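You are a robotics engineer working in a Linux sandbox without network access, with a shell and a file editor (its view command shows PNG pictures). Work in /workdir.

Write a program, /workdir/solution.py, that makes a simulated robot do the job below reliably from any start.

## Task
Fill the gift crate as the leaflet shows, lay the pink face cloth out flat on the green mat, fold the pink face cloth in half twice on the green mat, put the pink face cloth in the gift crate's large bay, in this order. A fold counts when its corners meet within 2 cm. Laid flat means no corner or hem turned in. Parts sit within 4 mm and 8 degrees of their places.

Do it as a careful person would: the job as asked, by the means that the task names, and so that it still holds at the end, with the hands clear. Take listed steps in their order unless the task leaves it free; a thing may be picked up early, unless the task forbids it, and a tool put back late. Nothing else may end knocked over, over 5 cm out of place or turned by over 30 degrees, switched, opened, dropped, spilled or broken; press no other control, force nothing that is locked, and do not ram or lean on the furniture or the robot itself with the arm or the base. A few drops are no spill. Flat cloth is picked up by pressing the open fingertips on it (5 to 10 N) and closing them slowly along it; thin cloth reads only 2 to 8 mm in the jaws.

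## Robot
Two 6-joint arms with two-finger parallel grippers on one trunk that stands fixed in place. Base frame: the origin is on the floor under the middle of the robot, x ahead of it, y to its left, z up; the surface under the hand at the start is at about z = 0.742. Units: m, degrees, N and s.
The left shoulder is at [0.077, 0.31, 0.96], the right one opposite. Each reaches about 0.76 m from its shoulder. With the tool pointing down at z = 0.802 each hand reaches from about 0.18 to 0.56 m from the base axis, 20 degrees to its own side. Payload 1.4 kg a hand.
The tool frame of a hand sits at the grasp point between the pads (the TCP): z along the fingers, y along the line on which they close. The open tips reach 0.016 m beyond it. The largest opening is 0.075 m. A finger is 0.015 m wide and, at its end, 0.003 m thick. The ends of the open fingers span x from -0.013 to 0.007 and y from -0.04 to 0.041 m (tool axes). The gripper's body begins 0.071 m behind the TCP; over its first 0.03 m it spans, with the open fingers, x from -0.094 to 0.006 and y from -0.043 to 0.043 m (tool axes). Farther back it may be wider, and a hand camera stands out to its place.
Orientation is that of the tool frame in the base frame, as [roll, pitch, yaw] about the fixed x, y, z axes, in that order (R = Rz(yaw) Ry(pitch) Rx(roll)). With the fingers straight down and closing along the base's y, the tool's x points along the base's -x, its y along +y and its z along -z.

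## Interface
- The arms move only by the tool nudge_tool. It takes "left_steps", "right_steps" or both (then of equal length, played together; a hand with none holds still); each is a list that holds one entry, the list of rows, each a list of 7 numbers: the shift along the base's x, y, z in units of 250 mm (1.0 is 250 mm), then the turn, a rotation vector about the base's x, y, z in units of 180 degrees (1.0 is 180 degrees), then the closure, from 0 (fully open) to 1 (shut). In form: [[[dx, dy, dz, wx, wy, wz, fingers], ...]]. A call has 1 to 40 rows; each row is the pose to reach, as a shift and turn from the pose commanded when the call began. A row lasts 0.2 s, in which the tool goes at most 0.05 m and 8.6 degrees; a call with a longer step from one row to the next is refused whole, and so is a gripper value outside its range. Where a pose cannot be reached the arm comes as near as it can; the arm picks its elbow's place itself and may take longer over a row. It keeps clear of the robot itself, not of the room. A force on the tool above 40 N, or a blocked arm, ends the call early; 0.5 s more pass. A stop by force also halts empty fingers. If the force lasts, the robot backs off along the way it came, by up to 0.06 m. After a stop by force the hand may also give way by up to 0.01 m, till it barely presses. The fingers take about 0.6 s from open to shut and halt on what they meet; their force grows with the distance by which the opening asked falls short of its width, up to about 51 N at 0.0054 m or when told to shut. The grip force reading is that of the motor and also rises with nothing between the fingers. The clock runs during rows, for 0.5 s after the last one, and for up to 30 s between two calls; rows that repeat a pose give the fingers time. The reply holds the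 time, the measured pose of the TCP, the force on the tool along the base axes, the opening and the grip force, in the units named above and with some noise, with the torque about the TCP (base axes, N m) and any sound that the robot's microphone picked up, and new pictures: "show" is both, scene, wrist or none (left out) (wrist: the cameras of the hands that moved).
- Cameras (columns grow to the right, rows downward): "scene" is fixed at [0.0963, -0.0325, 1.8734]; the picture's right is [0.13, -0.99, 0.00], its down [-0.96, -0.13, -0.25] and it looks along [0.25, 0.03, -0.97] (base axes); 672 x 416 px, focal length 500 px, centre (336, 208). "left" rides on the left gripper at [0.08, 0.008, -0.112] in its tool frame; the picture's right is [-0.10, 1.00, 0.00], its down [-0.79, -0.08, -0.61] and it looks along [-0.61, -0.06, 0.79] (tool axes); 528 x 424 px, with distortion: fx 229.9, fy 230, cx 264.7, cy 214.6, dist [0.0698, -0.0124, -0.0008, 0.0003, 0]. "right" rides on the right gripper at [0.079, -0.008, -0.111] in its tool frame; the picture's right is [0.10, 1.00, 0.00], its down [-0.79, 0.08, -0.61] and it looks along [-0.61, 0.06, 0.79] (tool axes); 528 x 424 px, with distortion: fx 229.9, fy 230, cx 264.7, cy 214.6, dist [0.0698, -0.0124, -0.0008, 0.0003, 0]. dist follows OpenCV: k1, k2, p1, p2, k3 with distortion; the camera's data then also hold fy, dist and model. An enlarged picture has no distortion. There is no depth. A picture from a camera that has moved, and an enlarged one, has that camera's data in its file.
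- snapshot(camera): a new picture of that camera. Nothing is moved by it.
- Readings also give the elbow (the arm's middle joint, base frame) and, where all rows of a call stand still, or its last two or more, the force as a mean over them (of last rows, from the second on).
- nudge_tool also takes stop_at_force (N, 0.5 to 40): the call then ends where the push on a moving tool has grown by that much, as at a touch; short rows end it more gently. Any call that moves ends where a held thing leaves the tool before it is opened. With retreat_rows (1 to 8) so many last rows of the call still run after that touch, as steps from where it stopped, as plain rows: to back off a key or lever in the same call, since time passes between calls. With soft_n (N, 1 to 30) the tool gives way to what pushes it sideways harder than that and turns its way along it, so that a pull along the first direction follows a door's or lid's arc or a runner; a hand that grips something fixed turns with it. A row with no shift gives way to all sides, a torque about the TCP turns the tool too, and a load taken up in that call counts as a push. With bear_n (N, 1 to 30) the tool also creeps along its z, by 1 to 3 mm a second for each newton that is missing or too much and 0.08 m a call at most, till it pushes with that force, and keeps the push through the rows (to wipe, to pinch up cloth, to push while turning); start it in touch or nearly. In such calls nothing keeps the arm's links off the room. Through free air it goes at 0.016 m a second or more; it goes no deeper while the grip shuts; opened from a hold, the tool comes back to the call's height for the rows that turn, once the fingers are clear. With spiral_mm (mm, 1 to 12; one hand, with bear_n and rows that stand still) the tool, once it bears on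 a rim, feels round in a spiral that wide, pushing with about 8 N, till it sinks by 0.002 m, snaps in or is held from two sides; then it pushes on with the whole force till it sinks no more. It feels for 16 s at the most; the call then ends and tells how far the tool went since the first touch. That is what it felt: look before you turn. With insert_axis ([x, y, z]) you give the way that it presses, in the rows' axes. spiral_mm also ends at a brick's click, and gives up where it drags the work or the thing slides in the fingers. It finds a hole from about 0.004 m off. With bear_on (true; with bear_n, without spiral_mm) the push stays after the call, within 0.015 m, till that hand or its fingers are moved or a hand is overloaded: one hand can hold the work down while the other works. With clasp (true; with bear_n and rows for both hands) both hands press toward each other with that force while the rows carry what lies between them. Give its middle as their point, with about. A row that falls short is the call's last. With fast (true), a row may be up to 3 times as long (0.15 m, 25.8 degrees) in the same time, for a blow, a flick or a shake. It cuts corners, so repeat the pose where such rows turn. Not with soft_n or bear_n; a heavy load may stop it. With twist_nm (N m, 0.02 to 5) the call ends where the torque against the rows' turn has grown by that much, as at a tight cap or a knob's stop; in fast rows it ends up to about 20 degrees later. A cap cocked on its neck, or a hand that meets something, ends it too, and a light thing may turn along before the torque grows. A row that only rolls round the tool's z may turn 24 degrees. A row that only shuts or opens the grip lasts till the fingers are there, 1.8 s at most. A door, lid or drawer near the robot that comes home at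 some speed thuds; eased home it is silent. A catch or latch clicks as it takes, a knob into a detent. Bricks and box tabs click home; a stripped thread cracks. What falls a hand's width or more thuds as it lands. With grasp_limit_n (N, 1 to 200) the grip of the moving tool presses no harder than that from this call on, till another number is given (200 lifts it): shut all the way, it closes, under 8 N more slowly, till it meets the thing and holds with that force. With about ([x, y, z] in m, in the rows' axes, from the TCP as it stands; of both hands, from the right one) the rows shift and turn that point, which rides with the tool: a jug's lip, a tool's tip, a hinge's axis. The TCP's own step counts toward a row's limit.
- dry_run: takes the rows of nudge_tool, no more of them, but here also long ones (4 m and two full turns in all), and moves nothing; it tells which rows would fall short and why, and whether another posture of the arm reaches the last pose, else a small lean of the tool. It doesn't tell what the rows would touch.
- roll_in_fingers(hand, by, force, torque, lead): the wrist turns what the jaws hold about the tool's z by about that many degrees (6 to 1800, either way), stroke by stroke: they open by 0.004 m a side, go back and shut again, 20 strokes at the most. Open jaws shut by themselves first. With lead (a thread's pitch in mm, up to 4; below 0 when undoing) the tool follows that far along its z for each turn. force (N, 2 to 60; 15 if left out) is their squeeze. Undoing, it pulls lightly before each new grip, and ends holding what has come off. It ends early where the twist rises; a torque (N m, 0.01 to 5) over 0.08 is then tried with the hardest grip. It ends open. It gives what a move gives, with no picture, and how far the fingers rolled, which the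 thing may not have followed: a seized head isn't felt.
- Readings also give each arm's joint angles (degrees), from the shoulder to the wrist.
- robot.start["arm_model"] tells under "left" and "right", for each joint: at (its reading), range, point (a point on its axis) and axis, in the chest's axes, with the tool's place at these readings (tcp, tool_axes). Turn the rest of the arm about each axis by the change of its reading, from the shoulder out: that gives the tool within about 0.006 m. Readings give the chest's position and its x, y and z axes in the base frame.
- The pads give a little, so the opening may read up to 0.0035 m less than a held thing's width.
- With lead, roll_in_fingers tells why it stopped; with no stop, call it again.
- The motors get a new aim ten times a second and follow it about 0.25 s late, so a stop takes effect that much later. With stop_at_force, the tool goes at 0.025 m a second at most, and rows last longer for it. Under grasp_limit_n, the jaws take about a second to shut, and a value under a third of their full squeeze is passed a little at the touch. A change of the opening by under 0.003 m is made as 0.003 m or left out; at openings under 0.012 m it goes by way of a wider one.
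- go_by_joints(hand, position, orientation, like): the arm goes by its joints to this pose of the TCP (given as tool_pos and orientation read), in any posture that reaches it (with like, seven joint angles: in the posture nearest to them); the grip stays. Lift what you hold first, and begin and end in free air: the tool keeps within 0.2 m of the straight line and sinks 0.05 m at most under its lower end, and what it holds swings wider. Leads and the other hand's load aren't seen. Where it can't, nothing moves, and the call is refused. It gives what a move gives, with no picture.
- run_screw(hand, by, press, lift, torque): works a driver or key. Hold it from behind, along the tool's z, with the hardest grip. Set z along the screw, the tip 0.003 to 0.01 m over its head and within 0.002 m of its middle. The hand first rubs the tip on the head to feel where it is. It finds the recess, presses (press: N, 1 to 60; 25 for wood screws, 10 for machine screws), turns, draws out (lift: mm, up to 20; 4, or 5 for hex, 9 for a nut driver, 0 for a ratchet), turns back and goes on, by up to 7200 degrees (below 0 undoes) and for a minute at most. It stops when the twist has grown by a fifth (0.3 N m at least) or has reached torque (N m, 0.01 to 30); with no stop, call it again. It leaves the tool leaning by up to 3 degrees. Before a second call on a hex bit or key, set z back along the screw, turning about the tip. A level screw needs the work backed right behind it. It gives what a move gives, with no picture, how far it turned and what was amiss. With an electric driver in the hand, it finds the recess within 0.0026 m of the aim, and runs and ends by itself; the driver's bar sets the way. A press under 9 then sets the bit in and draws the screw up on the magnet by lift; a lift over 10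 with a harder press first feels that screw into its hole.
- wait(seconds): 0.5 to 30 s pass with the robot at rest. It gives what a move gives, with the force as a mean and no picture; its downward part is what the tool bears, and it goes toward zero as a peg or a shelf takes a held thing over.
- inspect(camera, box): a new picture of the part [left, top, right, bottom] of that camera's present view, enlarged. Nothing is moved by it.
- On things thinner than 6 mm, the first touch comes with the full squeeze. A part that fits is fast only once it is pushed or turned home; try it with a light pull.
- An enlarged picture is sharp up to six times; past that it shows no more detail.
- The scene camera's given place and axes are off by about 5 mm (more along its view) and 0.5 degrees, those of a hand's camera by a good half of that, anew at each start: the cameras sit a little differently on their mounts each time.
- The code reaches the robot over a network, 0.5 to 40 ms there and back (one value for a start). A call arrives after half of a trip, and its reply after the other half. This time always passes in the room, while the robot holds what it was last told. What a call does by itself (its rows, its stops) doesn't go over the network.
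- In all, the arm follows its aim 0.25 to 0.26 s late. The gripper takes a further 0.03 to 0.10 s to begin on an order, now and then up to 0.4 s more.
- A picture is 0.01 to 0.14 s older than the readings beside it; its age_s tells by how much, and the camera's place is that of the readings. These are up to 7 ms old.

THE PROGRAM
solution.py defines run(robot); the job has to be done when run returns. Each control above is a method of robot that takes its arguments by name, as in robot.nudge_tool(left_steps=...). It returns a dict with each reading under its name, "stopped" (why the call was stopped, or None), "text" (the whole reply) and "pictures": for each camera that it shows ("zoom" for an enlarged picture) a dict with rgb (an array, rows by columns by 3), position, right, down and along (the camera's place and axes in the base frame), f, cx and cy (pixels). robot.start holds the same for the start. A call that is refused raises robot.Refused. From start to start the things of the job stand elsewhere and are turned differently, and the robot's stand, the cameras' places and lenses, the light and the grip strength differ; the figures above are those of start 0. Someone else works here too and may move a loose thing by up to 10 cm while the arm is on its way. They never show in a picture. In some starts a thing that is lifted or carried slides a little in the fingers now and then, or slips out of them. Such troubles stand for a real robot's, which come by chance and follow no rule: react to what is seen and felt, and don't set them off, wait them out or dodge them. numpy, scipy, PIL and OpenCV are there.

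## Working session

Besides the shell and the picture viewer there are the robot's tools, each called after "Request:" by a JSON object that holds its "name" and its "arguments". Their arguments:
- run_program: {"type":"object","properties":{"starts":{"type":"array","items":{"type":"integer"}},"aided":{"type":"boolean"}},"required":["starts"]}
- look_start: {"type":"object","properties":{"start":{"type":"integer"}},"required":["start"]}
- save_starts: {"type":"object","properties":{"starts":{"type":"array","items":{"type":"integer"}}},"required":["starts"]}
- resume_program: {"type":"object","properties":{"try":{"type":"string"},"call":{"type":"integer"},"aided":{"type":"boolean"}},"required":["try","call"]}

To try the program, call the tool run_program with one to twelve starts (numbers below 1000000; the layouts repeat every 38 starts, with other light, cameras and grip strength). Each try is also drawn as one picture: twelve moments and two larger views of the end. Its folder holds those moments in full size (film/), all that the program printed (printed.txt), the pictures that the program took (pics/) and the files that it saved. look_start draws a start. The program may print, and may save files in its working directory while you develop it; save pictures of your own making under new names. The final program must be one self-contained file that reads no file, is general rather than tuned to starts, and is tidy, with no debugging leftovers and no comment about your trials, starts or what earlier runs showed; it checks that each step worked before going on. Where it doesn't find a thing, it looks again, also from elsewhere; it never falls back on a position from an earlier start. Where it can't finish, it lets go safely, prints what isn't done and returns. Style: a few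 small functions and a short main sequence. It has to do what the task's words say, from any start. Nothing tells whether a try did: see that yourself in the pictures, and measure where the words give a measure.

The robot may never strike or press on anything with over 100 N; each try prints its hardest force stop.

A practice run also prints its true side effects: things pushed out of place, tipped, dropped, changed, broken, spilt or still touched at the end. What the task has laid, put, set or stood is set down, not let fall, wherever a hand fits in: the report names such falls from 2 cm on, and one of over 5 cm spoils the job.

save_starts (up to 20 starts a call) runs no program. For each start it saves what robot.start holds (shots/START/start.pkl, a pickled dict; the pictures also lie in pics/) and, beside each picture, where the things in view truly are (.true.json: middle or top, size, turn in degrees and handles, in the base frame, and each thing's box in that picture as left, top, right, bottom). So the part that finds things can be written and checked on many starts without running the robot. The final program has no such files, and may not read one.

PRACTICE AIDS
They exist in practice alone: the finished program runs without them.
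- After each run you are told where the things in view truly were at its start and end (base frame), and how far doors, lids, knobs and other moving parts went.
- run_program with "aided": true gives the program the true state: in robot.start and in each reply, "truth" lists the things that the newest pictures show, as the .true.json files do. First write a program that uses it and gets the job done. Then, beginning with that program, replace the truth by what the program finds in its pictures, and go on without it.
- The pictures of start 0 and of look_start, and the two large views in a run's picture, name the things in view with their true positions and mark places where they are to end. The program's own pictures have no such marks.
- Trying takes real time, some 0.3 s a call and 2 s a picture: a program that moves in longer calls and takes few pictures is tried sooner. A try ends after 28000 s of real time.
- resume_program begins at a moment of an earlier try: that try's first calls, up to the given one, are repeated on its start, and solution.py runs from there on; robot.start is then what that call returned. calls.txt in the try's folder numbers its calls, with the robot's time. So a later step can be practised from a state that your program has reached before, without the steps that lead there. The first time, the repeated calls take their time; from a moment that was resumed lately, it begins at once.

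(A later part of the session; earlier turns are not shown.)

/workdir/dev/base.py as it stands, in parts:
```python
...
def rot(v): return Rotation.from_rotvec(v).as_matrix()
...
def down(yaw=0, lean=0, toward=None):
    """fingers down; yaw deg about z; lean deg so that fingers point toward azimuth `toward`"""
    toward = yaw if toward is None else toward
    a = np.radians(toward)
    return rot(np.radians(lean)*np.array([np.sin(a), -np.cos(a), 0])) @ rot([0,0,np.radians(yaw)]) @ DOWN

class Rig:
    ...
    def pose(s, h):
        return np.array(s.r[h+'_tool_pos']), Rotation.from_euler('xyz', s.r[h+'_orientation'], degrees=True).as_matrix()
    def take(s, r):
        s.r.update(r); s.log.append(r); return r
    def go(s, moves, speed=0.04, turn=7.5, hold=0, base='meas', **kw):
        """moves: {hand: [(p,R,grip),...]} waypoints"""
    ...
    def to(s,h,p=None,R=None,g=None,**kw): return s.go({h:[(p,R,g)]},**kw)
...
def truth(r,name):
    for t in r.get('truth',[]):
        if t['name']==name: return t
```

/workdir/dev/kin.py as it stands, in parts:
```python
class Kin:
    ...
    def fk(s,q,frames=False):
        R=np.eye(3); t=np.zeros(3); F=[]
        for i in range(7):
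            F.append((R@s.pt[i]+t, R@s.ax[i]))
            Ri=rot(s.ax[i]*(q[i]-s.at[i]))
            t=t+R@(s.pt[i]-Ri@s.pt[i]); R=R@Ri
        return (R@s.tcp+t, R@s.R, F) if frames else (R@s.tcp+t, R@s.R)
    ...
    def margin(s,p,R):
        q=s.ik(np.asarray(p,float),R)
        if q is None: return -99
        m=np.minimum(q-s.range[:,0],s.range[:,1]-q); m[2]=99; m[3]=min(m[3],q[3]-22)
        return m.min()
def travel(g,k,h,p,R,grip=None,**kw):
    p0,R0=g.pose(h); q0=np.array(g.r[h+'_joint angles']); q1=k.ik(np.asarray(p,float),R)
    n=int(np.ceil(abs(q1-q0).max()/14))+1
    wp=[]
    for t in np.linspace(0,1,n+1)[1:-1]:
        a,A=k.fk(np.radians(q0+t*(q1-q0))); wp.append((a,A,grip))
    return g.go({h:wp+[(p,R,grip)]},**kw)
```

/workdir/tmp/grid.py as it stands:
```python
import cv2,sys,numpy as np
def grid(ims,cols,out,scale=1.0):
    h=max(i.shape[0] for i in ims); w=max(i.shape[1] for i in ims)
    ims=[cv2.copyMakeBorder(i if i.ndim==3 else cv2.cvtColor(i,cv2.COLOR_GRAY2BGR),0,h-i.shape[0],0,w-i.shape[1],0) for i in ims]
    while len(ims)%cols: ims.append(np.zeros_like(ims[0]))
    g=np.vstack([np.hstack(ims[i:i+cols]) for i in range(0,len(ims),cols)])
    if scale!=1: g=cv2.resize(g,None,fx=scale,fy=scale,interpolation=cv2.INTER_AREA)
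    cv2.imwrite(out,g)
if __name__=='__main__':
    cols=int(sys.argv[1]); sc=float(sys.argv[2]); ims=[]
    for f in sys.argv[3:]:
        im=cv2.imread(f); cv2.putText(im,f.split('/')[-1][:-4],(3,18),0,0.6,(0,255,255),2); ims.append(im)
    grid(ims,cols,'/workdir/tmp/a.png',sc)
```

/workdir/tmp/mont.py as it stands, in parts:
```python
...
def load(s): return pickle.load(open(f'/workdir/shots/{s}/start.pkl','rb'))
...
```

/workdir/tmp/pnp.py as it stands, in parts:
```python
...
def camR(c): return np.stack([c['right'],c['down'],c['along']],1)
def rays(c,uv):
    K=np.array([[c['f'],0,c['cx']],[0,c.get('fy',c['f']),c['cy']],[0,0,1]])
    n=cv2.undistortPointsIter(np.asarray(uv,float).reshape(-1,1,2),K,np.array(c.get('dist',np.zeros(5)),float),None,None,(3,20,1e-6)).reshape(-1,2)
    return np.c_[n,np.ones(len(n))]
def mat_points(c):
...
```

Request:
{"name": "run_program", "arguments": {"starts": [15,17,9], "aided": true}}

```text
start 15: the program ran to its end; ended at 87 s after 30 calls; force stops 0; side effects: none; picture: runs/007_start15/film.png
truly, at the start (base frame, m): soap dish middle [0.303, 0.295, 0.753], turned -50.0 degrees; round soap middle [0.63, 0.281, 0.752], turned 58.0 degrees; bath oil vial middle [0.394, 0.346, 0.776], turned 132.0 degrees; salt jar middle [0.499, 0.351, 0.773], turned -148.0 degrees; pink face cloth middle [0.447, 0.076, 0.764], its own corners [[0.449, 0.148, 0.748], [0.397, 0.065, 0.745], [0.476, -0.056, 0.745], [0.519, 0.15, 0.747]], 32% lying open; green mat top [0.383, 0.075, 0.742], turned 90.0 degrees; gift crate's large bay top [0.402, -0.25, 0.745], turned 90.0 degrees; pink cap middle [0.261, 0.5, 0.753], turned -90.0 degrees; yellow cap middle [0.261, 0.542, 0.753], turned -90.0 degrees;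 green cap middle [0.261, 0.459, 0.753], turned -90.0 degrees; yellow cap middle [0.303, 0.5, 0.753], turned -90.0 degrees; green cap middle [0.303, 0.542, 0.753], turned -90.0 degrees; yellow cap middle [0.303, 0.459, 0.753], turned -90.0 degrees; cap tray middle [0.303, 0.5, 0.744], turned -90.0 degrees; green cap middle [0.344, 0.5, 0.753], turned -90.0 degrees; pink cap middle [0.344, 0.542, 0.753], turned -90.0 degrees
truly, at the end (base frame, m): soap dish middle [0.303, 0.295, 0.753], turned -50.0 degrees; round soap middle [0.63, 0.281, 0.752], turned 58.0 degrees; bath oil vial middle [0.394, 0.346, 0.776], turned 132.0 degrees; salt jar middle [0.499, 0.351, 0.773], turned -148.0 degrees; pink face cloth middle [0.447, 0.076, 0.764], its own corners [[0.449, 0.148, 0.748], [0.397, 0.065, 0.745], [0.476, -0.056, 0.745], [0.519, 0.15, 0.747]], 32% lying open; green mat top [0.383, 0.075, 0.742], turned 90.0 degrees; gift crate's large bay top [0.402, -0.25, 0.745], turned 90.0 degrees; green cap middle [0.303, 0.542, 0.753], turned -90.0 degrees; pink cap middle [0.261, 0.5, 0.753], turned -90.0 degrees; yellow cap middle [0.303, 0.5, 0.753], turned -90.0 degrees; brown soap box left front ear middle [0.272, -0.559, 0.741], turned to 0.0 degrees (shut 90.0, open 0.0); pink cap middle [0.344, 0.542, 0.753], turned -90.0 degrees; green cap middle [0.261, 0.459, 0.753], turned -90.0 degrees; green cap middle [0.344, 0.5, 0.753], turned -90.0 degrees; cap tray middle [0.303, 0.5, 0.744], turned -90.0 degrees; yellow cap middle [0.303, 0.459, 0.753], turned -90.0 degrees
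truly, parts that move: brown soap box left front ear turns from 90 (shut) to 0 (open) degrees: 0 at the start, 0 to 0 on the way, 0 at the end; brown soap box wall top turns from 90 (shut) to 0 (open) degrees: 0 at the start, 0 to 0 on the way, 0 at the end; brown soap box inner wall turns from 90 (shut) to 0 (open) degrees: 0 at the start, 0 to 0 on the way, 0 at the end; brown soap box front wall turns from 90 (shut) to 0 (open) degrees: -0 at the start, -0 to -0 on the way, -0 at the end; brown soap box left side turns from 90 (shut) to 0 (open) degrees: 0 at the start, 0 to 0 on the way, 0 at the end; brown soap box left back ear turns from 90 (shut) to 0 (open) degrees: 0 at the start, 0 to 0 on the way, 0 at the end

start 17: the program ran to its end; ended at 89 s after 30 calls; force stops 0; side effects: none; picture: runs/007_start17/film.png
truly, at the start (base frame, m): soap dish middle [0.352, 0.176, 0.751], turned 83.0 degrees; round soap middle [0.468, 0.21, 0.752], turned -113.0 degrees; bath oil vial middle [0.755, 0.208, 0.776], turned -47.0 degrees; salt jar middle [0.564, 0.199, 0.773], turned -94.0 degrees; pink face cloth middle [0.503, -0.048, 0.763], its own corners [[0.476, 0.022, 0.745], [0.451, -0.079, 0.745], [0.579, -0.167, 0.745], [0.528, 0.049, 0.746]], 35% lying open; green mat top [0.483, -0.075, 0.742], turned 90.0 degrees; gift crate's large bay top [0.502, -0.4, 0.745], turned 90.0 degrees; yellow cap middle [0.362, 0.391, 0.753], turned -90.0 degrees; pink cap middle [0.362, 0.35, 0.753], turned -90.0 degrees; green cap middle [0.403, 0.391, 0.753], turned -90.0 degrees; green cap middle [0.362, 0.309, 0.753], turned -90.0 degrees; yellow cap middle [0.403, 0.35, 0.753], turned -90.0 degrees; cap tray middle [0.403, 0.35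, 0.744], turned -90.0 degrees; pink cap middle [0.444, 0.391, 0.753], turned -90.0 degrees; yellow cap middle [0.403, 0.309, 0.753], turned -90.0 degrees; gift crate middle [0.458, -0.4, 0.756], turned -90.0 degrees
truly, at the end (base frame, m): soap dish middle [0.352, 0.176, 0.751], turned 83.0 degrees; round soap middle [0.468, 0.21, 0.752], turned -113.0 degrees; bath oil vial middle [0.755, 0.208, 0.776], turned -47.0 degrees; salt jar middle [0.564, 0.199, 0.773], turned -94.0 degrees; pink face cloth middle [0.503, -0.048, 0.763], its own corners [[0.476, 0.022, 0.745], [0.451, -0.079, 0.745], [0.579, -0.167, 0.745], [0.528, 0.049, 0.746]], 35% lying open; green mat top [0.483, -0.075, 0.742], turned 90.0 degrees; gift crate's large bay top [0.502, -0.4, 0.745], turned 90.0 degrees; lavender soap middle [0.418, -0.595, 0.752], turned -86.0 degrees; yellow cap middle [0.362, 0.391, 0.753], turned -90.0 degrees; brown soap box left front ear middle [0.371, -0.709, 0.741], turned to 0.0 degrees (shut 90.0, open 0.0); green cap middle [0.403, 0.391, 0.753], turned -90.0 degrees; mint lip balm middle [0.422, 0.704, 0.776], turned -40.0 degrees; pink cap middle [0.362, 0.35, 0.753], turned -90.0 degrees; pink cap middle [0.444, 0.391, 0.753], turned -90.0 degrees; yellow cap middle [0.403, 0.35, 0.753], turned -90.0 degrees; gift crate middle [0.458, -0.4, 0.756], turned -90.0 degrees
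truly, parts that move: brown soap box left front ear turns from 90 (shut) to 0 (open) degrees: 0 at the start, 0 to 0 on the way, 0 at the end; brown soap box left side turns from 90 (shut) to 0 (open) degrees: 0 at the start, 0 to 0 on the way, 0 at the end; brown soap box inner wall turns from 90 (shut) to 0 (open) degrees: 0 at the start, 0 to 0 on the way, 0 at the end; brown soap box wall top turns from 90 (shut) to 0 (open) degrees: 0 at the start, 0 to 0 on the way, 0 at the end; brown soap box front wall turns from 90 (shut) to 0 (open) degrees: -0 at the start, -0 to -0 on the way, -0 at the end

start 9: the program ran to its end; ended at 91 s after 30 calls; force stops 0; side effects: none; picture: runs/007_start9/film.png
truly, at the start (base frame, m): soap dish middle [0.24, 0.313, 0.751], turned -13.0 degrees; round soap middle [0.482, 0.246, 0.753], turned 59.0 degrees; bath oil vial middle [0.689, 0.262, 0.776], turned -5.0 degrees; salt jar middle [0.618, 0.141, 0.773], turned 86.0 degrees; pink face cloth middle [0.418, -0.018, 0.762], its own corners [[0.422, 0.049, 0.745], [0.362, -0.03, 0.745], [0.447, -0.151, 0.745], [0.501, 0.052, 0.746]], 34% lying open; green mat top [0.383, 0.025, 0.742], turned 90.0 degrees; gift crate's large bay top [0.402, -0.3, 0.745], turned 90.0 degrees; pink cap middle [0.344, 0.409, 0.753], turned -90.0 degrees; yellow cap middle [0.303, 0.409, 0.753], turned -90.0 degrees; green cap middle [0.262, 0.409, 0.753], turned -90.0 degrees; green cap middle [0.344, 0.45, 0.753], turned -90.0 degrees; yellow cap middle [0.303, 0.45, 0.753], turned -90.0 degrees; display sign middle [0.458, 0.45, 0.78], turned -90.0 degrees; cap tray middle [0.303, 0.45, 0.744], turned -90.0 degrees; gift crate middle [0.358, -0.3,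 0.756], turned -90.0 degrees; sign rest middle [0.458, 0.45, 0.749], turned -90.0 degrees
truly, at the end (base frame, m): soap dish middle [0.24, 0.313, 0.751], turned -13.0 degrees; round soap middle [0.482, 0.246, 0.753], turned 59.0 degrees; bath oil vial middle [0.689, 0.262, 0.776], turned -5.0 degrees; salt jar middle [0.618, 0.141, 0.773], turned 86.0 degrees; pink face cloth middle [0.418, -0.018, 0.762], its own corners [[0.422, 0.049, 0.745], [0.362, -0.03, 0.745], [0.447, -0.151, 0.745], [0.501, 0.052, 0.746]], 34% lying open; green mat top [0.383, 0.025, 0.742], turned 90.0 degrees; gift crate's large bay top [0.402, -0.3, 0.745], turned 90.0 degrees; yellow cap middle [0.262, 0.491, 0.753], turned -90.0 degrees; green cap middle [0.303, 0.491, 0.753], turned -90.0 degrees; lavender soap middle [0.318, -0.495, 0.752], turned -86.0 degrees; brown soap box left front ear middle [0.271, -0.609, 0.741], turned to 0.0 degrees (shut 90.0, open 0.0); pink cap middle [0.262, 0.45, 0.753], turned -90.0 degrees; pink cap middle [0.344, 0.491, 0.753], turned -90.0 degrees; yellow cap middle [0.303, 0.45, 0.753], turned -90.0 degrees; brown soap box left side middle [0.366, -0.609, 0.741], turned to 0.0 degrees (shut 90.0, open 0.0); cap tray middle [0.303, 0.45, 0.744], turned -90.0 degrees
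truly, parts that move: brown soap box left front ear turns from 90 (shut) to 0 (open) degrees: 0 at the start, 0 to 0 on the way, 0 at the end; brown soap box left side turns from 90 (shut) to 0 (open) degrees: 0 at the start, 0 to 0 on the way, 0 at the end; brown soap box front wall turns from 90 (shut) to 0 (open) degrees: -0 at the start, -0 to -0 on the way, -0 at the end; brown soap box left back ear turns from 90 (shut) to 0 (open) degrees: 0 at the start, 0 to 0 on the way, 0 at the end; brown soap box back wall turns from 90 (shut) to 0 (open) degrees: -0 at the start, -0 to -0 on the way, -0 at the end; brown soap box wall top turns from 90 (shut) to 0 (open) degrees: 0 at the start, 0 to 0 on the way, 0 at the end; brown soap box inner wall turns from 90 (shut) to 0 (open) degrees: 0 at the start, 0 to 0 on the way, 0 at the end; brown soap box left lid wing turns from 90 (shut) to 0 (open) degrees: 0 at the start, 0 to 0 on the way, 0 at the end
```

```bash
cd /workdir; ls -la --time-style=full-iso runs/*/log.pkl; d=$(ls -d runs/*start15|tail -1); python3 tmp/grid.py 6 0.45 $(ls $d/pics/*_{left,right}.png | grep -v 000_ | sort)
```

```text
-rw-r--r-- 1 agent agent 10250821 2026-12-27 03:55:49.581804259 +0000 runs/006_start0/log.pkl
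-rw-r--r-- 1 agent agent 20637907 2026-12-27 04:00:17.445815557 +0000 runs/007_start15/log.pkl
-rw-r--r-- 1 agent agent 20633775 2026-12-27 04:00:28.113816007 +0000 runs/007_start17/log.pkl
-rw-r--r-- 1 agent agent 20631600 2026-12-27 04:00:21.341815721 +0000 runs/007_start9/log.pkl
```

View /workdir/tmp/a.png

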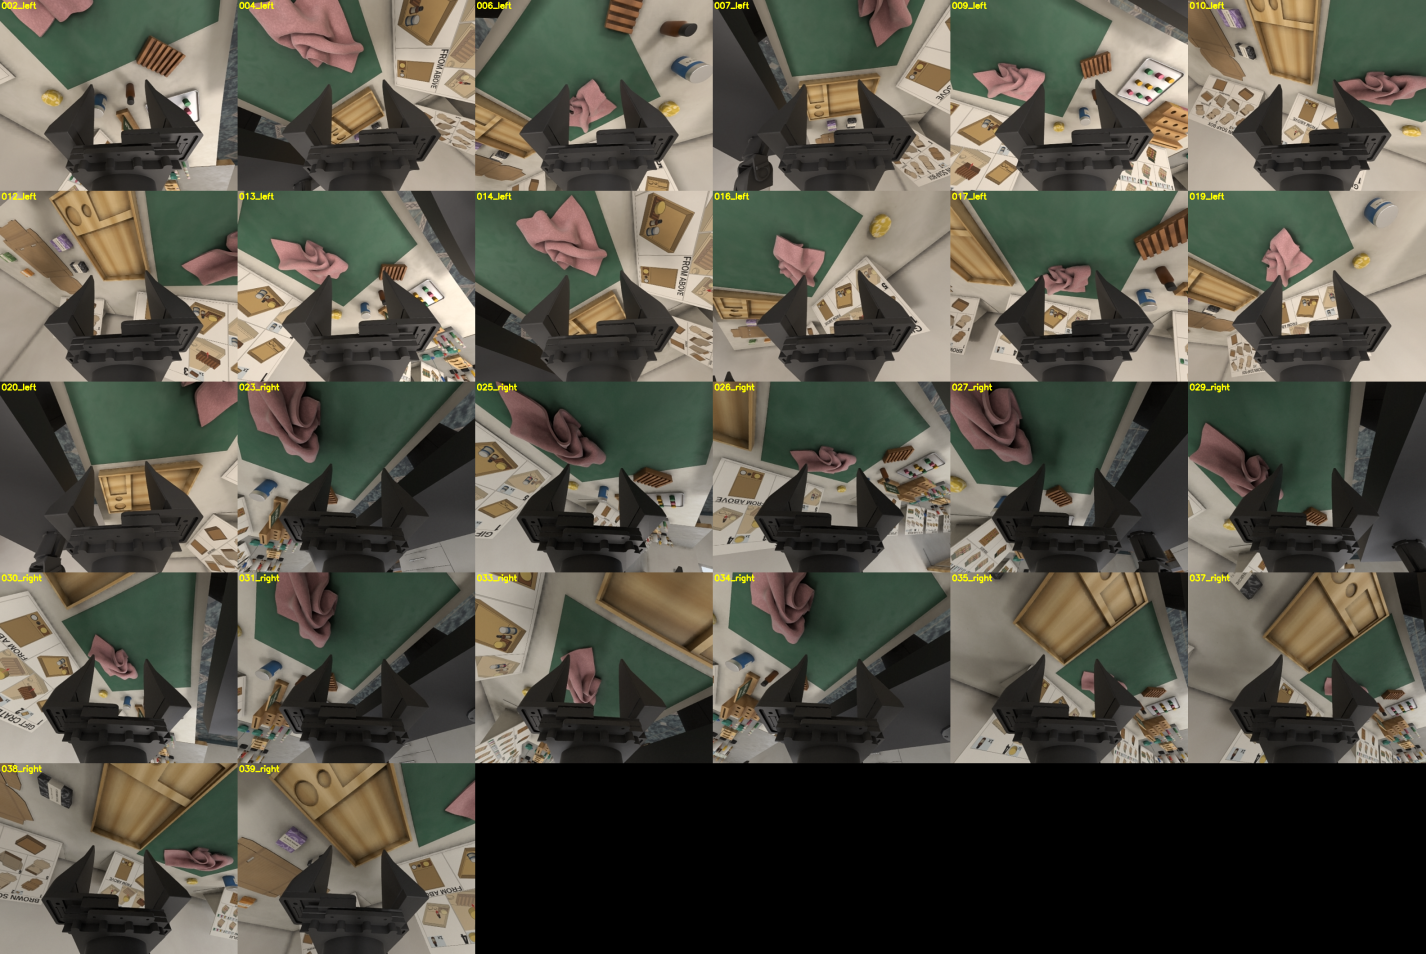

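```bash
cd /workdir; cat > tmp/cal.py <<'E'
__name__='x'
exec(open('/workdir/tmp/pnp.py').read())
import sys
MATS={15:(0.383,0.075),17:(0.483,-0.075),9:(0.383,0.025)}
def basis(k,r,h,model):
    """columns: twist (dp at camera, w) per parameter, prior sd"""
    q=np.radians(r[h+'_joint angles']); p,R,F=k.fk(q,True); C=np.array(r['pictures'][h]['position'])
    cols=[];sd=[]
    def tw(pt,ax): return np.r_[np.cross(ax,C-pt),ax]
    for i in range(3): cols.append(np.r_[R[:,i],0,0,0]); sd.append(0.006)
    for i in range(3): cols.append(tw(p,R[:,i])); sd.append(0.05)
    if 'j' in model:
        for i in (0,1,3,4,5): cols.append(tw(*F[i])); sd.append(0.02)
    if 'g' in model:
        com=p-0.1*R[:,2]
        for i in (1,3,4,5):
            cols.append(tw(*F[i])*np.dot(np.cross(com-F[i][0],[0,0,-1]),F[i][1])); sd.append(0.05)
    if 'b' in model:
        for i in range(3): cols.append(np.r_[np.eye(3)[i],0,0,0]); sd.append(0.003)
        for i in range(2): cols.append(tw(F[0][0],np.eye(3)[i])); sd.append(0.005)
    return np.array(cols).T,np.array(sd)
for s,mat in MATS.items():
    L=pickle.load(open(f'runs/007_start{s}/log.pkl','rb')); st=L[-1]
    for h in ('left','right'):
        k=Kin(st['arm_model'][h],np.array(st['chest position']))
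        V=[]
        for r in L[:-1]:
            if h in r['pictures']:
                c=r['pictures'][h]; pts=mat_points(c)[::3]
                if len(pts)>30: V.append((r,c,rays(c,pts)@camR(c).T))
        def one(c,d,x):
            D=d@rot(x[3:]).T; o=c['position']+x[:3]; kk=(0.742-o[2])/np.minimum(D[:,2],-0.05); P=o+D*kk[:,None]
            return (np.abs(P[:,:2]-mat)-[0.188,0.203]).max(1)/kk*c['f']
        x=np.zeros(0)
        for model in ('','j','jg','jgb'):
            B=[basis(k,r,h,model) for r,c,d in V]; sd=B[0][1]
            x=np.r_[x,np.zeros(len(sd)-len(x))]
            f=lambda x:np.concatenate([one(c,d,b@x) for (r,c,d),(b,_) in zip(V,B)]+[x/sd*2])
            for sc in ((20,5,2,1) if model=='' else (1,)): x=least_squares(f,x,loss='cauchy',f_scale=sc,x_scale=sd).x
            e=abs(f(x)[:-len(x)])
            print(s,h,model,'med px %.2f'%np.median(e),'t',(x[:3]*1000).round(1),'r',np.degrees(x[3:6]).round(2),np.degrees(x[6:15]).round(2))
        if h=='left' and s==15 or s==17 and h=='right':
          for (r,c,d),(b,_) in zip(V,B):
            x0=b@x; y=least_squares(lambda y:np.r_[one(c,d,x0+y),y[:3]/0.003,y[3:]/0.01],np.zeros(6),loss='cauchy',f_scale=0.5,x_scale=.01).x
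            p=np.array(r[h+'_tool_pos'])
            print('    resid tcp',((y[:3]+np.cross(y[3:],p-c['position']))*1000).round(1),np.degrees(y[3:]).round(2),'tot tcp',((x0[:3]+y[:3]+np.cross(x0[3:]+y[3:],p-c['position']))*1000).round(1))
E
python3 tmp/cal.py
```

```text
15 left  med px 4.84 t [-14.8   6.9  -7.7] r [ 1.13 -0.9  -0.71] []
15 left j med px 1.27 t [  0.4  -2.2 -14.6] r [-0.41 -1.23 -1.49] [ 0.36  0.74  1.82 -4.16 -0.36]
15 left jg med px 0.91 t [-2.8 -1.4 -6.6] r [-0.44 -0.09 -1.3 ] [ 0.37 -4.92  6.42 -5.18 -0.41  7.18 -7.49  8.64 11.68]
15 left jgb med px 0.76 t [ 1.  -2.9  0.3] r [-1.    0.45 -0.73] [ -0.25 -11.14  11.33  -6.41  -0.78  12.74 -15.03  22.14  27.33]
    resid tcp [1.1 4.9 0.6] [-1.02  0.26 -1.45] tot tcp [-1.3  1.1  4.5]
    resid tcp [-4.7 -0.9  3.1] [ 0.46 -0.98  1.42] tot tcp [-6.7 -4.9  4.1]
    resid tcp [ 7.1 -1.2 -0.8] [-0.17  0.17 -0.94] tot tcp [ 2.4 -7.  -1.2]
    resid tcp [-8.1 -4.4 -3.4] [ 0.57 -1.44  0.79] tot tcp [ -7.3 -10.8  -1.7]
    resid tcp [ 0.2  3.9 -0.7] [-0.66  0.12 -0.6 ] tot tcp [-0.4 -2.2 -3.1]
    resid tcp [-0.3  2.4  0.5] [-0.38 -0.07 -0.2 ] tot tcp [ 4.8 -1.3  7.8]
    resid tcp [0.5 4.1 1.5] [-1.5   0.04  0.57] tot tcp [ 7.8 -4.3  6.2]
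    resid tcp [ 0.4 -1.7  1.8] [-0.36  0.07 -0.48] tot tcp [ 3.3 -5.7  1.6]
    resid tcp [-7.2  1.   4.1] [ 0.6  -1.27  1.93] tot tcp [-6.7 -5.5  2.7]
    resid tcp [0.4 4.8 0.8] [-0.1   0.16  0.25] tot tcp [-2.2 -3.1  5.5]
    resid tcp [ 2.7 -0.9  0.3] [ 0.16  0.28 -0.33] tot tcp [-0.2 -3.9  3.3]
    resid tcp [ 1.1  0.4 -1. ] [-1.11 -0.02  1.6 ] tot tcp [ 0.  -7.8  1.8]
    resid tcp [-4.2 -6.1 -2.4] [ 1.59 -1.06  0.26] tot tcp [ -5.3 -11.1  -0.7]
15 right  med px 4.66 t [10.   4.9 -2.7] r [ 2.85 -3.66  1.88] []
15 right j med px 1.77 t [  5.8   6.5 -24.5] r [ 0.59 -0.92  1.65] [ 0.92  2.43  0.12 -3.7   1.18]
15 right jg med px 1.19 t [  2.5   6.8 -26.2] r [0.5  0.98 0.75] [ -0.    -1.06  10.43  -6.67   0.24   3.31 -27.22  17.73  18.56]
15 right jgb med px 1.10 t [ 7.3  8.3 -2.4] r [-0.    1.86  0.89] [ -0.31  -1.34   9.74  -3.08   1.03   4.4  -38.32  54.24  51.35]
17 left  med px 5.97 t [ -3.1   4.3 -12. ] r [-3.26  2.13  2.02] []
17 left j med px 2.04 t [ -1.5   1.4 -21.4] r [-1.16  0.52  2.19] [ 0.15  2.39 -0.46 -0.23  1.47]
17 left jg med px 1.60 t [ 2.2  3.5 -9.9] r [-0.71  0.08  2.17] [ 0.2   3.89 -4.48  1.94  1.47 -3.55  7.44 -0.78 11.51]
17 left jgb med px 0.89 t [ -0.5   3.5 -22.1] r [-0.6  -0.57  1.43] [  0.76   0.47   2.64   2.89   0.97   0.94 -10.65   8.16  -4.47]
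17 right  med px 7.98 t [ -9.7  13.3 -12.3] r [-0.32 -2.6  -0.92] []
17 right j med px 1.39 t [ -0.7  -0.4 -12.9] r [-0.05 -1.24 -1.68] [ 0.58  0.35  1.85 -4.67 -1.8 ]
17 right jg med px 0.96 t [-4.5  0.4  2.8] r [ 0.18  0.78 -1.96] [ 0.41 -6.81  7.13 -5.52 -2.06  8.39 -9.22 18.73 22.68]
17 right jgb med px 0.52 t [-5.2 -0.2 -6.6] r [ 0.33  0.54 -3.1 ] [-0.89  0.46 -0.25 -6.69 -2.66  0.02  9.28 -1.29  7.34]
    resid tcp [-0.1  0.5  0.6] [-0.09 -0.01  0.13] tot tcp [ 4.6 10.3 -2.6]
    resid tcp [ 2.8 -2.4  2.3] [ 0.08  0.49 -0.11] tot tcp [-8.3 15.7 -2.3]
    resid tcp [ 1.  -0.9  0.8] [-0.13  0.27  0.22] tot tcp [-1.  15.7 -3.9]
    resid tcp [-1.   1.6 -0. ] [-0.35 -0.28  0.38] tot tcp [3.1 6.2 1.9]
    resid tcp [ 0.  -0.4  0. ] [ 0.1   0.08 -0.07] tot tcp [ 2.8 10.8  0. ]
    resid tcp [ 0.1 -2.6  0.3] [ 0.64 -0.18  0.04] tot tcp [-0.6 15.4 -0.9]
    resid tcp [-0.9  0.9 -0.4] [-0.25 -0.01  0.3 ] tot tcp [ 0.7 -1.9  2.6]
    resid tcp [0.2 1.9 0.1] [-0.59 -0.06  0.2 ] tot tcp [ 3.2  0.4 -1.4]
    resid tcp [-2.5 -0.8  0.5] [ 0.09 -0.13 -0.54] tot tcp [ 4.   6.  -1.5]
    resid tcp [0.9 1.7 2.1] [-0.78 -0.3  -0.01] tot tcp [ 1.9 -5.3  3.8]
    resid tcp [1.6 0.6 2.7] [-0.06  0.44 -0.37] tot tcp [4.  4.3 1.5]
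    resid tcp [1.2 3.4 1.2] [-0.41 -0.2   0.58] tot tcp [ 8.3  0.3 -0.5]
    resid tcp [-0.3  0.2  0. ] [-0.15  0.15  0.05] tot tcp [  5.2 -11.7  -4.8]
9 left  med px 10.66 t [-2.  -9.2 -5.3] r [ 1.77 -1.89 -2.25] []
9 left j med px 1.46 t [ -4.1  -2.5 -16.4] r [-0.27 -0.28 -1.88] [ 0.29  0.03  2.75 -5.39 -0.36]
9 left jg med px 0.95 t [-6.  -1.9  1.9] r [-0.45  0.77 -2.09] [ 0.52 -6.82  6.17 -4.88 -0.4   8.29 -6.82  9.96 15.68]
9 left jgb med px 0.46 t [-0.4 -1.7 -2.5] r [-0.59 -0.13 -1.66] [-0.11  0.87 -0.16 -3.72 -0.46  0.71 -2.1  11.09 17.54]
9 right  med px 2.61 t [5.6 5.3 0. ] r [-1.88  0.79  2.53] []
9 right j med px 0.93 t [  3.    2.7 -11.6] r [-0.43  0.16  1.42] [-1.45  2.57 -1.62  0.91 -1.89]
9 right jg med px 0.58 t [ 3.5  3.5 -7.3] r [-0.23 -0.39  0.99] [ -1.72   2.23  -1.61   1.67  -2.44   0.01  -1.24   4.43 -15.57]
9 right jgb med px 0.53 t [  3.5   1.9 -10. ] r [-0.24 -0.18  2.08] [-0.66 -1.04  1.72  0.19 -2.51  2.09 -0.6   0.11  1.76]
```

```bash
cd /workdir; python3 - <<'E'
s=open('tmp/cal.py').read()
s=s.replace("    if 'b' in model:","""    if 'd' in model:
        for i in (0,1,3,4,5,6): cols.append(tw(*F[i])*np.sign(r['dq'][i])); sd.append(0.01)
    if 's' in model:
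        com=p-0.1*R[:,2]+0.03*R[:,0]
        for i in (4,5,6): cols.append(tw(*F[i])*np.tanh(np.dot(np.cross(com-F[i][0],[0,0,-1]),F[i][1])/0.01)); sd.append(0.01)
    if 'q' in model:
        for i in (0,1,3,4,5,6): cols.append(tw(*F[i])*(q[i]-k.at[i])); sd.append(0.02)
    if 'b' in model:""")
s=s.replace("        for r in L[:-1]:\n","        prev=st\n        for r in L[:-1]:\n            if h+'_joint angles' in r: r['dq']=np.array(r[h+'_joint angles'])-prev[h+'_joint angles']; prev=r\n")
s=s.replace("('','j','jg','jgb')","('','j','jd','js','jq','jdsq')").replace("x=np.r_[x,np.zeros(len(sd)-len(x))]","x=np.r_[x[:11],np.zeros(len(sd)-len(x[:11]))]").replace("else (1,))","else (3,1))").replace("x[6:15]","x[6:]").replace("if h=='left' and s==15 or s==17 and h=='right':","if 0:").replace("            print(s,h,model","            if len(model)>1: print(s,h,model").replace(".round(2),np.degrees(x[6:]).round(2))",".round(1),np.degrees(x[6:]).round(1))")
open('tmp/cal2.py','w').write(s)
E
python3 tmp/cal2.py
```

```text
15 left jd med px 0.72 t [  0.6  -2.4 -19.9] r [-0.4 -0.6 -1.6] [ 0.4 -0.4  4.5 -6.5 -0.2 -0.   0.1 -0.1 -0.1 -0.3 -0.6]
15 left js med px 0.99 t [  1.3  -2.9 -11.4] r [-0.4 -0.6 -1.5] [ 0.3  0.5  1.  -3.4 -0.4  0.2  0.4 -0.1]
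15 left jq med px 0.87 t [-3.  -0.8 -7. ] r [-0.3  0.  -1.6] [-0.3 -3.3  5.3 -6.1 -0.3  0.5  1.1 -0.7 -1.2 -3.5 -0.4]
15 left jdsq med px 0.40 t [ 0.2 -2.  -1.1] r [-0.5 -0.3 -1.8] [-0.7 -2.5  2.9 -4.  -0.2 -0.3  0.3  0.2 -0.2 -0.1 -0.6  0.2  0.1  0.1  0.9  0.8 -0.7 -1.1 -2.6 -0.1]
15 right jd med px 0.86 t [  3.4   4.8 -10.5] r [ 0.1 -0.9  1.3] [ 0.3  0.6  0.5 -2.8  0.6 -0.2  0.1  0.1 -0.1 -0.2 -0.9]
15 right js med px 1.52 t [ 5.9 -0.3 -3.8] r [-0.4  0.6  2. ] [ 1.1 -0.4  0.6 -2.2  0.6  0.9  0.5 -0.4]
15 right jq med px 1.28 t [  3.    5.1 -19.8] r [ 0.7  0.2 -2.1] [-0.5 -1.1  4.9 -6.9 -0.5 -0.2 -0.6 -1.8 -1.  -2.7 -1.8]
15 right jdsq med px 0.66 t [4.  1.4 1.1] r [ 0.2 -0.3  0.7] [ 0.3 -1.1  0.3 -1.3  0.1 -0.1 -0.1  0.1 -0.2 -0.1 -0.6  0.4  0.2 -0.1 -0.1  0.7 -0.   0.1 -3.3 -0.5]
17 left jd med px 1.47 t [ -1.2   1.5 -19.2] r [-1.  -0.1  1.8] [ 0.2  3.2 -2.4  1.5  1.5 -0.   0.2  0.3 -0.1 -0.2 -0.4]
17 left js med px 1.77 t [ -3.1   1.4 -29.5] r [-1.4  0.3  2.3] [-0.   3.3 -0.3 -1.3  1.2 -0.3 -0.2  0.5]
17 left jq med px 1.04 t [ -3.8   1.5 -30.8] r [-0.4  0.   1.6] [ 3.5  3.5  1.7 -2.6  2.  -3.  -1.7 -0.8  0.   0.3 -0.2]
17 left jdsq med px 0.71 t [ -0.7   5.5 -17.6] r [-0.3 -1.   2.3] [ 2.5  4.6 -3.8  2.1  2.1 -0.1  0.   0.1 -0.3 -0.2 -0.4 -0.  -0.4  1.1 -1.9 -1.3 -0.8 -0.5  1.4  1.1]
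17 right jd med px 0.93 t [  0.4  -1.2 -21.8] r [-0.2 -1.  -1.6] [ 0.6  0.7  3.4 -6.8 -1.7  0.2  0.  -0.   0.1  0.3 -0.1]
17 right js med px 1.48 t [ -0.4  -0.8 -14.5] r [-0.1 -1.1 -1.7] [ 0.6  0.4  2.1 -5.1 -1.8 -0.   0.1 -0.1]
17 right jq med px 0.80 t [ -4.   -0.7 -15.2] r [-0.1 -0.4 -2.3] [ 0.2 -2.3  7.1 -8.9 -2.1  1.2 -0.  -1.1 -0.1  0.8 -0.2]
17 right jdsq med px 0.58 t [-3.7  0.6 -8.1] r [ 0.2  0.1 -2.6] [-0.1 -3.2  6.7 -7.9 -2.5  0.  -0.1 -0.   0.1 -0.  -0.3  0.4  0.2  0.   1.5  0.3 -1.  -0.6  1.4 -0. ]
9 left jd med px 0.92 t [-3.5 -6.4 -7.3] r [-1.  -0.6 -1.7] [ 0.  -1.5  3.  -4.6 -0.6  0.1  0.1 -0.1 -0.1 -0.2 -0.3]
9 left js med px 1.30 t [ -4.2  -1.5 -16.3] r [ 0.  -0.6 -1.9] [ 0.4 -0.   2.9 -5.3 -0.2  0.  -0.2 -0.1]
9 left jq med px 0.69 t [-6.2 -2.3  0.1] r [-0.4 -0.1 -2.4] [ 0.5 -4.   4.8 -5.3 -0.2  0.7  1.  -0.9 -1.1 -2.8 -0.4]
9 left jdsq med px 0.52 t [-5.6 -3.3 -0.2] r [-0.5 -0.2 -2.3] [ 0.1 -3.6  4.2 -4.6 -0.3 -0.1  0.  -0.1 -0.2 -0.1 -0.3  0.  -0.  -0.1  1.1  1.4 -0.1  0.4 -1.8  0.1]
9 right jd med px 0.63 t [  8.5   4.1 -19.3] r [ 0.  -0.9  0.8] [-1.9  4.  -1.7 -0.2 -2.5  0.1 -0.2 -0.1  0.2 -0.  -0.4]
9 right js med px 0.60 t [ 5.1  4.3 -5.9] r [-0.1 -0.1  0.9] [-1.7  2.6 -2.9  2.4 -2.4  0.2 -0.2  0.2]
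9 right jq med px 0.54 t [ 4.   3.2 -6.1] r [-0.2  0.   0.6] [-1.9  1.8 -1.1  0.6 -2.4 -0.4 -0.8 -1.1 -1.  -0.  -0.2]
9 right jdsq med px 0.38 t [  2.    2.5 -10.1] r [ 0.1 -0.2  1. ] [-2.   1.7  0.4 -0.9 -2.6  0.1 -0.2 -0.1 -0.1 -0.2 -0.2 -0.4 -0.2  0.3 -0.6 -1.8 -2.8 -2.2 -1.2  0.2]
```

```bash
cd /workdir
cat > dev/cl.py <<'E'
HANDS=('left','right')
def setup(robot,st=None):
    g=Rig(robot)
    st=pickle.load(open('/workdir/shots/0/start.pkl','rb'))
    g.K={h:Kin(st['arm_model'][h],np.array(st['chest position'])) for h in HANDS}
    if 'right_finger_gap' in g.r:
        for h in HANDS: g.grip[h]=1. if g.r[h+'_gripper_force']>10 else 1-g.r[h+'_finger_gap']/0.075
    return g
def proj(c,P):
    d=np.asarray(P)-c['position']; return np.stack([c['cx']+c['f']*(d@c['right'])/(d@c['along']),c['cy']+c['f']*(d@c['down'])/(d@c['along'])],-1)
def shot(g,tag,mat,top=0.95):
    if not hasattr(g,'cam'): g.cam=g.robot.snapshot(camera='scene')['pictures']['scene']; g.n=0
    uv=proj(g.cam,[[mat[0]+a,mat[1]+b,z] for a in(-.19,.19) for b in(-.2,.2) for z in(0.742,top)])
    lo=np.maximum(uv.min(0),0); hi=np.minimum(uv.max(0),[672,416])
    r=g.robot.inspect(camera='scene',box=[int(lo[0]),int(lo[1]),int(hi[0]),int(hi[1])])
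    g.n+=1; cv2.imwrite(f's{g.n:02d}_{tag}.png',r['pictures']['zoom']['rgb'][:,:,::-1])
    t=truth(r,'pink face cloth')
    if t: print(tag,t['lies_open'],t['top_z'],(np.array(t['own_corners'])*1000).astype(int).tolist())
    return t
def brief(g,tag,hands=HANDS):
    print(tag,g.r['stopped'] or '',*[f"{h[0]} {(g.pose(h)[0]*1000).round(0)} f{g.r[h+'_ft_force']} gap{g.r[h+'_finger_gap']*1000:.1f}" for h in hands])
def pinch(g,T,gap=0.035,force=7,rows=8):
    for h,(xy,R) in T.items():
        tip=np.r_[xy,0.745]; p=tip-0.016*R[:,2]
        print(h,'margin',g.K[h].margin(p,R))
        travel(g,g.K[h],h,p+[0,0,0.07],R,1-gap/0.075)
    g.go({h:[(np.r_[xy,0.757]-0.016*R[:,2],R,None)] for h,(xy,R) in T.items()},speed=0.02); brief(g,'near',T)
    for h,(xy,R) in T.items():
        g.to(h,np.r_[xy,0.73]-0.016*R[:,2],R,stop_at_force=5); brief(g,'touch',[h])
        g0=g.grip[h]
        r=g.take(g.robot.nudge_tool(**{h+'_steps':[[[0]*6+[g0]]*3+[[0]*6+[g0+(1-g0)*(i+1)/rows] for i in range(rows)]]},bear_n=force,show='wrist')); g.grip[h]=1; brief(g,'shut',[h])
E
cat > dev/e3.py <<'E'
def run(robot):
    g=setup(robot); mat=np.array([0.433,-0.075]); t0=time.time()
    c=np.array(shot(g,'start',mat)['own_corners'])[:,:2]
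    mid=np.array([0.47,-0.11])
    def inset(p,d): return p+d*(mid-p)/np.linalg.norm(mid-p)
    RL,RR=down(-15,35),down(0,20)
    pinch(g,{'right':(inset(c[2],0.025),RR),'left':(inset(c[3],0.025),RL)})
    shot(g,'pinched',mat)
    g.go({h:[(g.pose(h)[0]+[0,0,0.08],None,None)] for h in HANDS},speed=0.02,show='wrist'); brief(g,'lift'); shot(g,'lift',mat)
    RL=RR=down(0,45)
    def both(x,z,w): return {'left':[([x,mat[1]+w/2,z],RL,None)],'right':[([x,mat[1]-w/2,z],RR,None)]}
    g.go(both(0.52,1.03,0.19),speed=0.03,show='wrist'); brief(g,'up'); shot(g,'up',mat,1.05)
    print(time.time()-t0)
E
cat dev/base.py dev/kin.py dev/cl.py dev/e3.py > solution.py; cat > tmp/show.sh <<'E'
#!/bin/bash
# usage: show.sh cols scale glob
d=$(ls -d /workdir/runs/*|tail -1); c=$1; s=$2; shift; shift; cd $d; python3 /workdir/tmp/grid.py $c $s $(eval ls "$@")
E
chmod +x tmp/show.sh
```

```text
(no output)
```

Request:
{"name": "run_program", "arguments": {"starts": [5], "aided": true}}

```text
start 5: the program ran to its end; ended at 21 s after 14 calls; force stops 0; side effects: face cloth is still touched; picture: runs/008_start5/film.png
truly, at the start (base frame, m): soap dish middle [0.307, 0.153, 0.753], turned -20.0 degrees; round soap middle [0.422, 0.217, 0.752], turned 49.0 degrees; bath oil vial middle [0.338, 0.242, 0.776], turned 86.0 degrees; salt jar middle [0.566, 0.221, 0.773], turned 124.0 degrees; pink face cloth middle [0.436, -0.08, 0.763], its own corners [[0.425, -0.007, 0.746], [0.382, -0.103, 0.745], [0.491, -0.207, 0.745], [0.482, 0.011, 0.747]], 34% lying open; green mat top [0.433, -0.075, 0.742], turned 90.0 degrees; gift crate's large bay top [0.452, -0.4, 0.745], turned 90.0 degrees; green cap middle [0.311, 0.309, 0.753], turned -90.0 degrees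; yellow cap middle [0.353, 0.309, 0.753], turned -90.0 degrees; pink cap middle [0.394, 0.309, 0.753], turned -90.0 degrees; pink cap middle [0.311, 0.35, 0.753], turned -90.0 degrees; yellow cap middle [0.353, 0.35, 0.753], turned -90.0 degrees; green cap middle [0.394, 0.35, 0.753], turned -90.0 degrees; cap tray middle [0.353, 0.35, 0.744], turned -90.0 degrees; yellow cap middle [0.311, 0.392, 0.753], turned -90.0 degrees; green cap middle [0.353, 0.392, 0.753], turned -90.0 degrees
truly, at the end (base frame, m): soap dish middle [0.307, 0.153, 0.753], turned -20.0 degrees; round soap middle [0.422, 0.217, 0.752], turned 49.0 degrees; bath oil vial middle [0.338, 0.242, 0.776], turned 86.0 degrees; pink face cloth middle [0.527, 0.008, 0.866], its own corners [[0.449, 0.097, 0.824], [0.504, -0.072, 0.745], [0.511, 0.056, 0.819], [0.528, 0.018, 1.011]], 18% lying open; green mat top [0.433, -0.075, 0.742], turned 90.0 degrees; gift crate's large bay top [0.452, -0.4, 0.745], turned 90.0 degrees; gift leaflet middle [0.786, -0.026, 0.873], turned -86.0 degrees; gift crate middle [0.408, -0.4, 0.756], turned -90.0 degrees; display sign middle [0.508, 0.35, 0.78], turned -90.0 degrees; pink cap middle [0.394, 0.309, 0.753], turned -90.0 degrees; sign rest middle [0.508, 0.35, 0.749], turned -90.0 degrees
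start 0.34 0.802 [[425, -7, 746], [382, -103, 745], [491, -207, 745], [482, 11, 747]]
right margin 68.57993204510886
left margin 68.77949745390384
near  r [ 478. -183.  772.] f[-1.3, 0.8, 2.2] gap34.9 l [475. -14. 770.] f[-0.1, -0.4, 1.3] gap34.9
touch stopped in row 1 (right hand): the force on the tool changed by as much as was asked; the commanded pose now lies on the row's line, as far along as the tool got r [ 480. -182.  761.] f[-1.1, -0.3, 4.5] gap34.9
shut  r [ 484. -179.  760.] f[-2.7, 0.2, 8.5] gap2.7
touch stopped in row 1 (left hand): the force on the tool changed by as much as was asked; the commanded pose now lies on the row's line, as far along as the tool got l [478. -15. 762.] f[2.7, -1.9, 0.5] gap34.9
shut  l [493. -22. 758.] f[-4.2, 2.4, 9.5] gap3.9
pinched 0.35 0.799 [[425, -6, 745], [382, -103, 745], [490, -191, 745], [498, -15, 743]]
lift stopped in row 3 (right hand): the held thing left the tool; the commanded pose is now the measured one l [486. -16. 799.] f[-0.3, -0.8, -2.0] gap3.9 r [ 485. -178.  812.] f[-0.1, 0.6, -2.6] gap0.0
lift 0.39 0.798 [[425, -5, 745], [382, -103, 745], [496, -211, 745], [490, -11, 771]]
up  l [ 522.   15. 1035.] f[-4.7, 3.3, -1.1] gap3.9 r [ 522. -168. 1029.] f[0.4, -0.9, -1.9] gap0.0
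up 0.18 1.032 [[449, 97, 824], [504, -72, 745], [511, 56, 819], [528, 18, 1010]]
76.99047994613647
```

```bash
cd /workdir; tmp/show.sh 3 0.7 's0[234]*.png pics/0{09,1,2}*_{left,right}.png' 2>/dev/null
```

```text
(no output)
```

View /workdir/tmp/a.png

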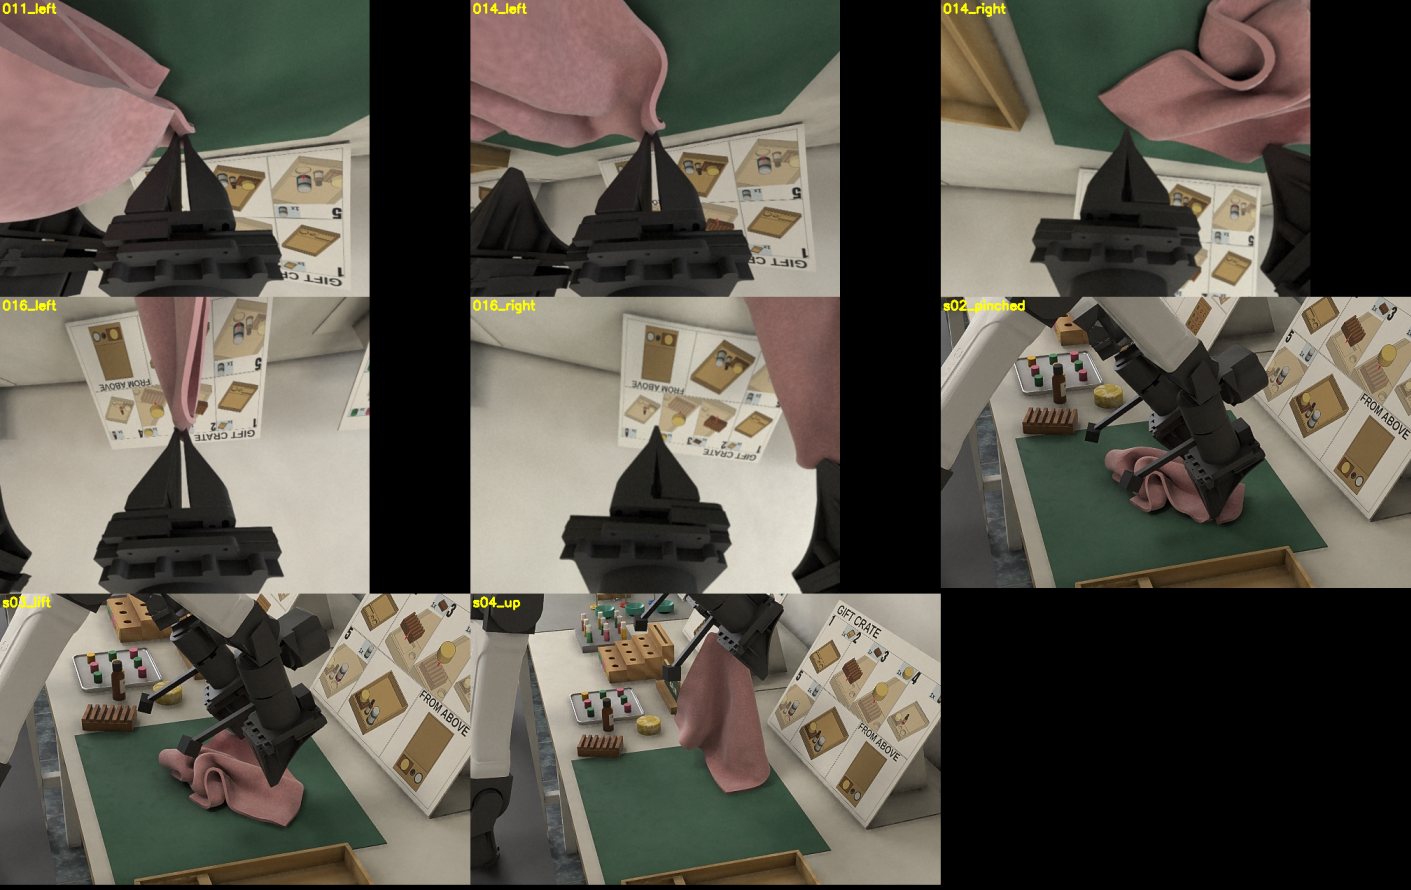

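```bash
cd /workdir/runs/008_start5; ls pics | grep png | tr '\n' ' '; python3 -c "
import cv2,glob,sys
sys.path.insert(0,'/workdir/tmp'); from grid import grid
fs=[f for f in sorted(glob.glob('pics/*.png')) if ('left' in f or 'right' in f) and '000' not in f][:4]
grid([cv2.resize(cv2.imread(f)[90:250,160:360],None,fx=3,fy=3,interpolation=cv2.INTER_CUBIC) for f in fs],2,'/workdir/tmp/a.png')"
```

```text
000_left.png 000_right.png 000_scene.png 001_scene.png 002_zoom.png 008_right.png 011_left.png 013_zoom.png 014_left.png 014_right.png 015_zoom.png 016_left.png 016_right.png 017_zoom.png 
```

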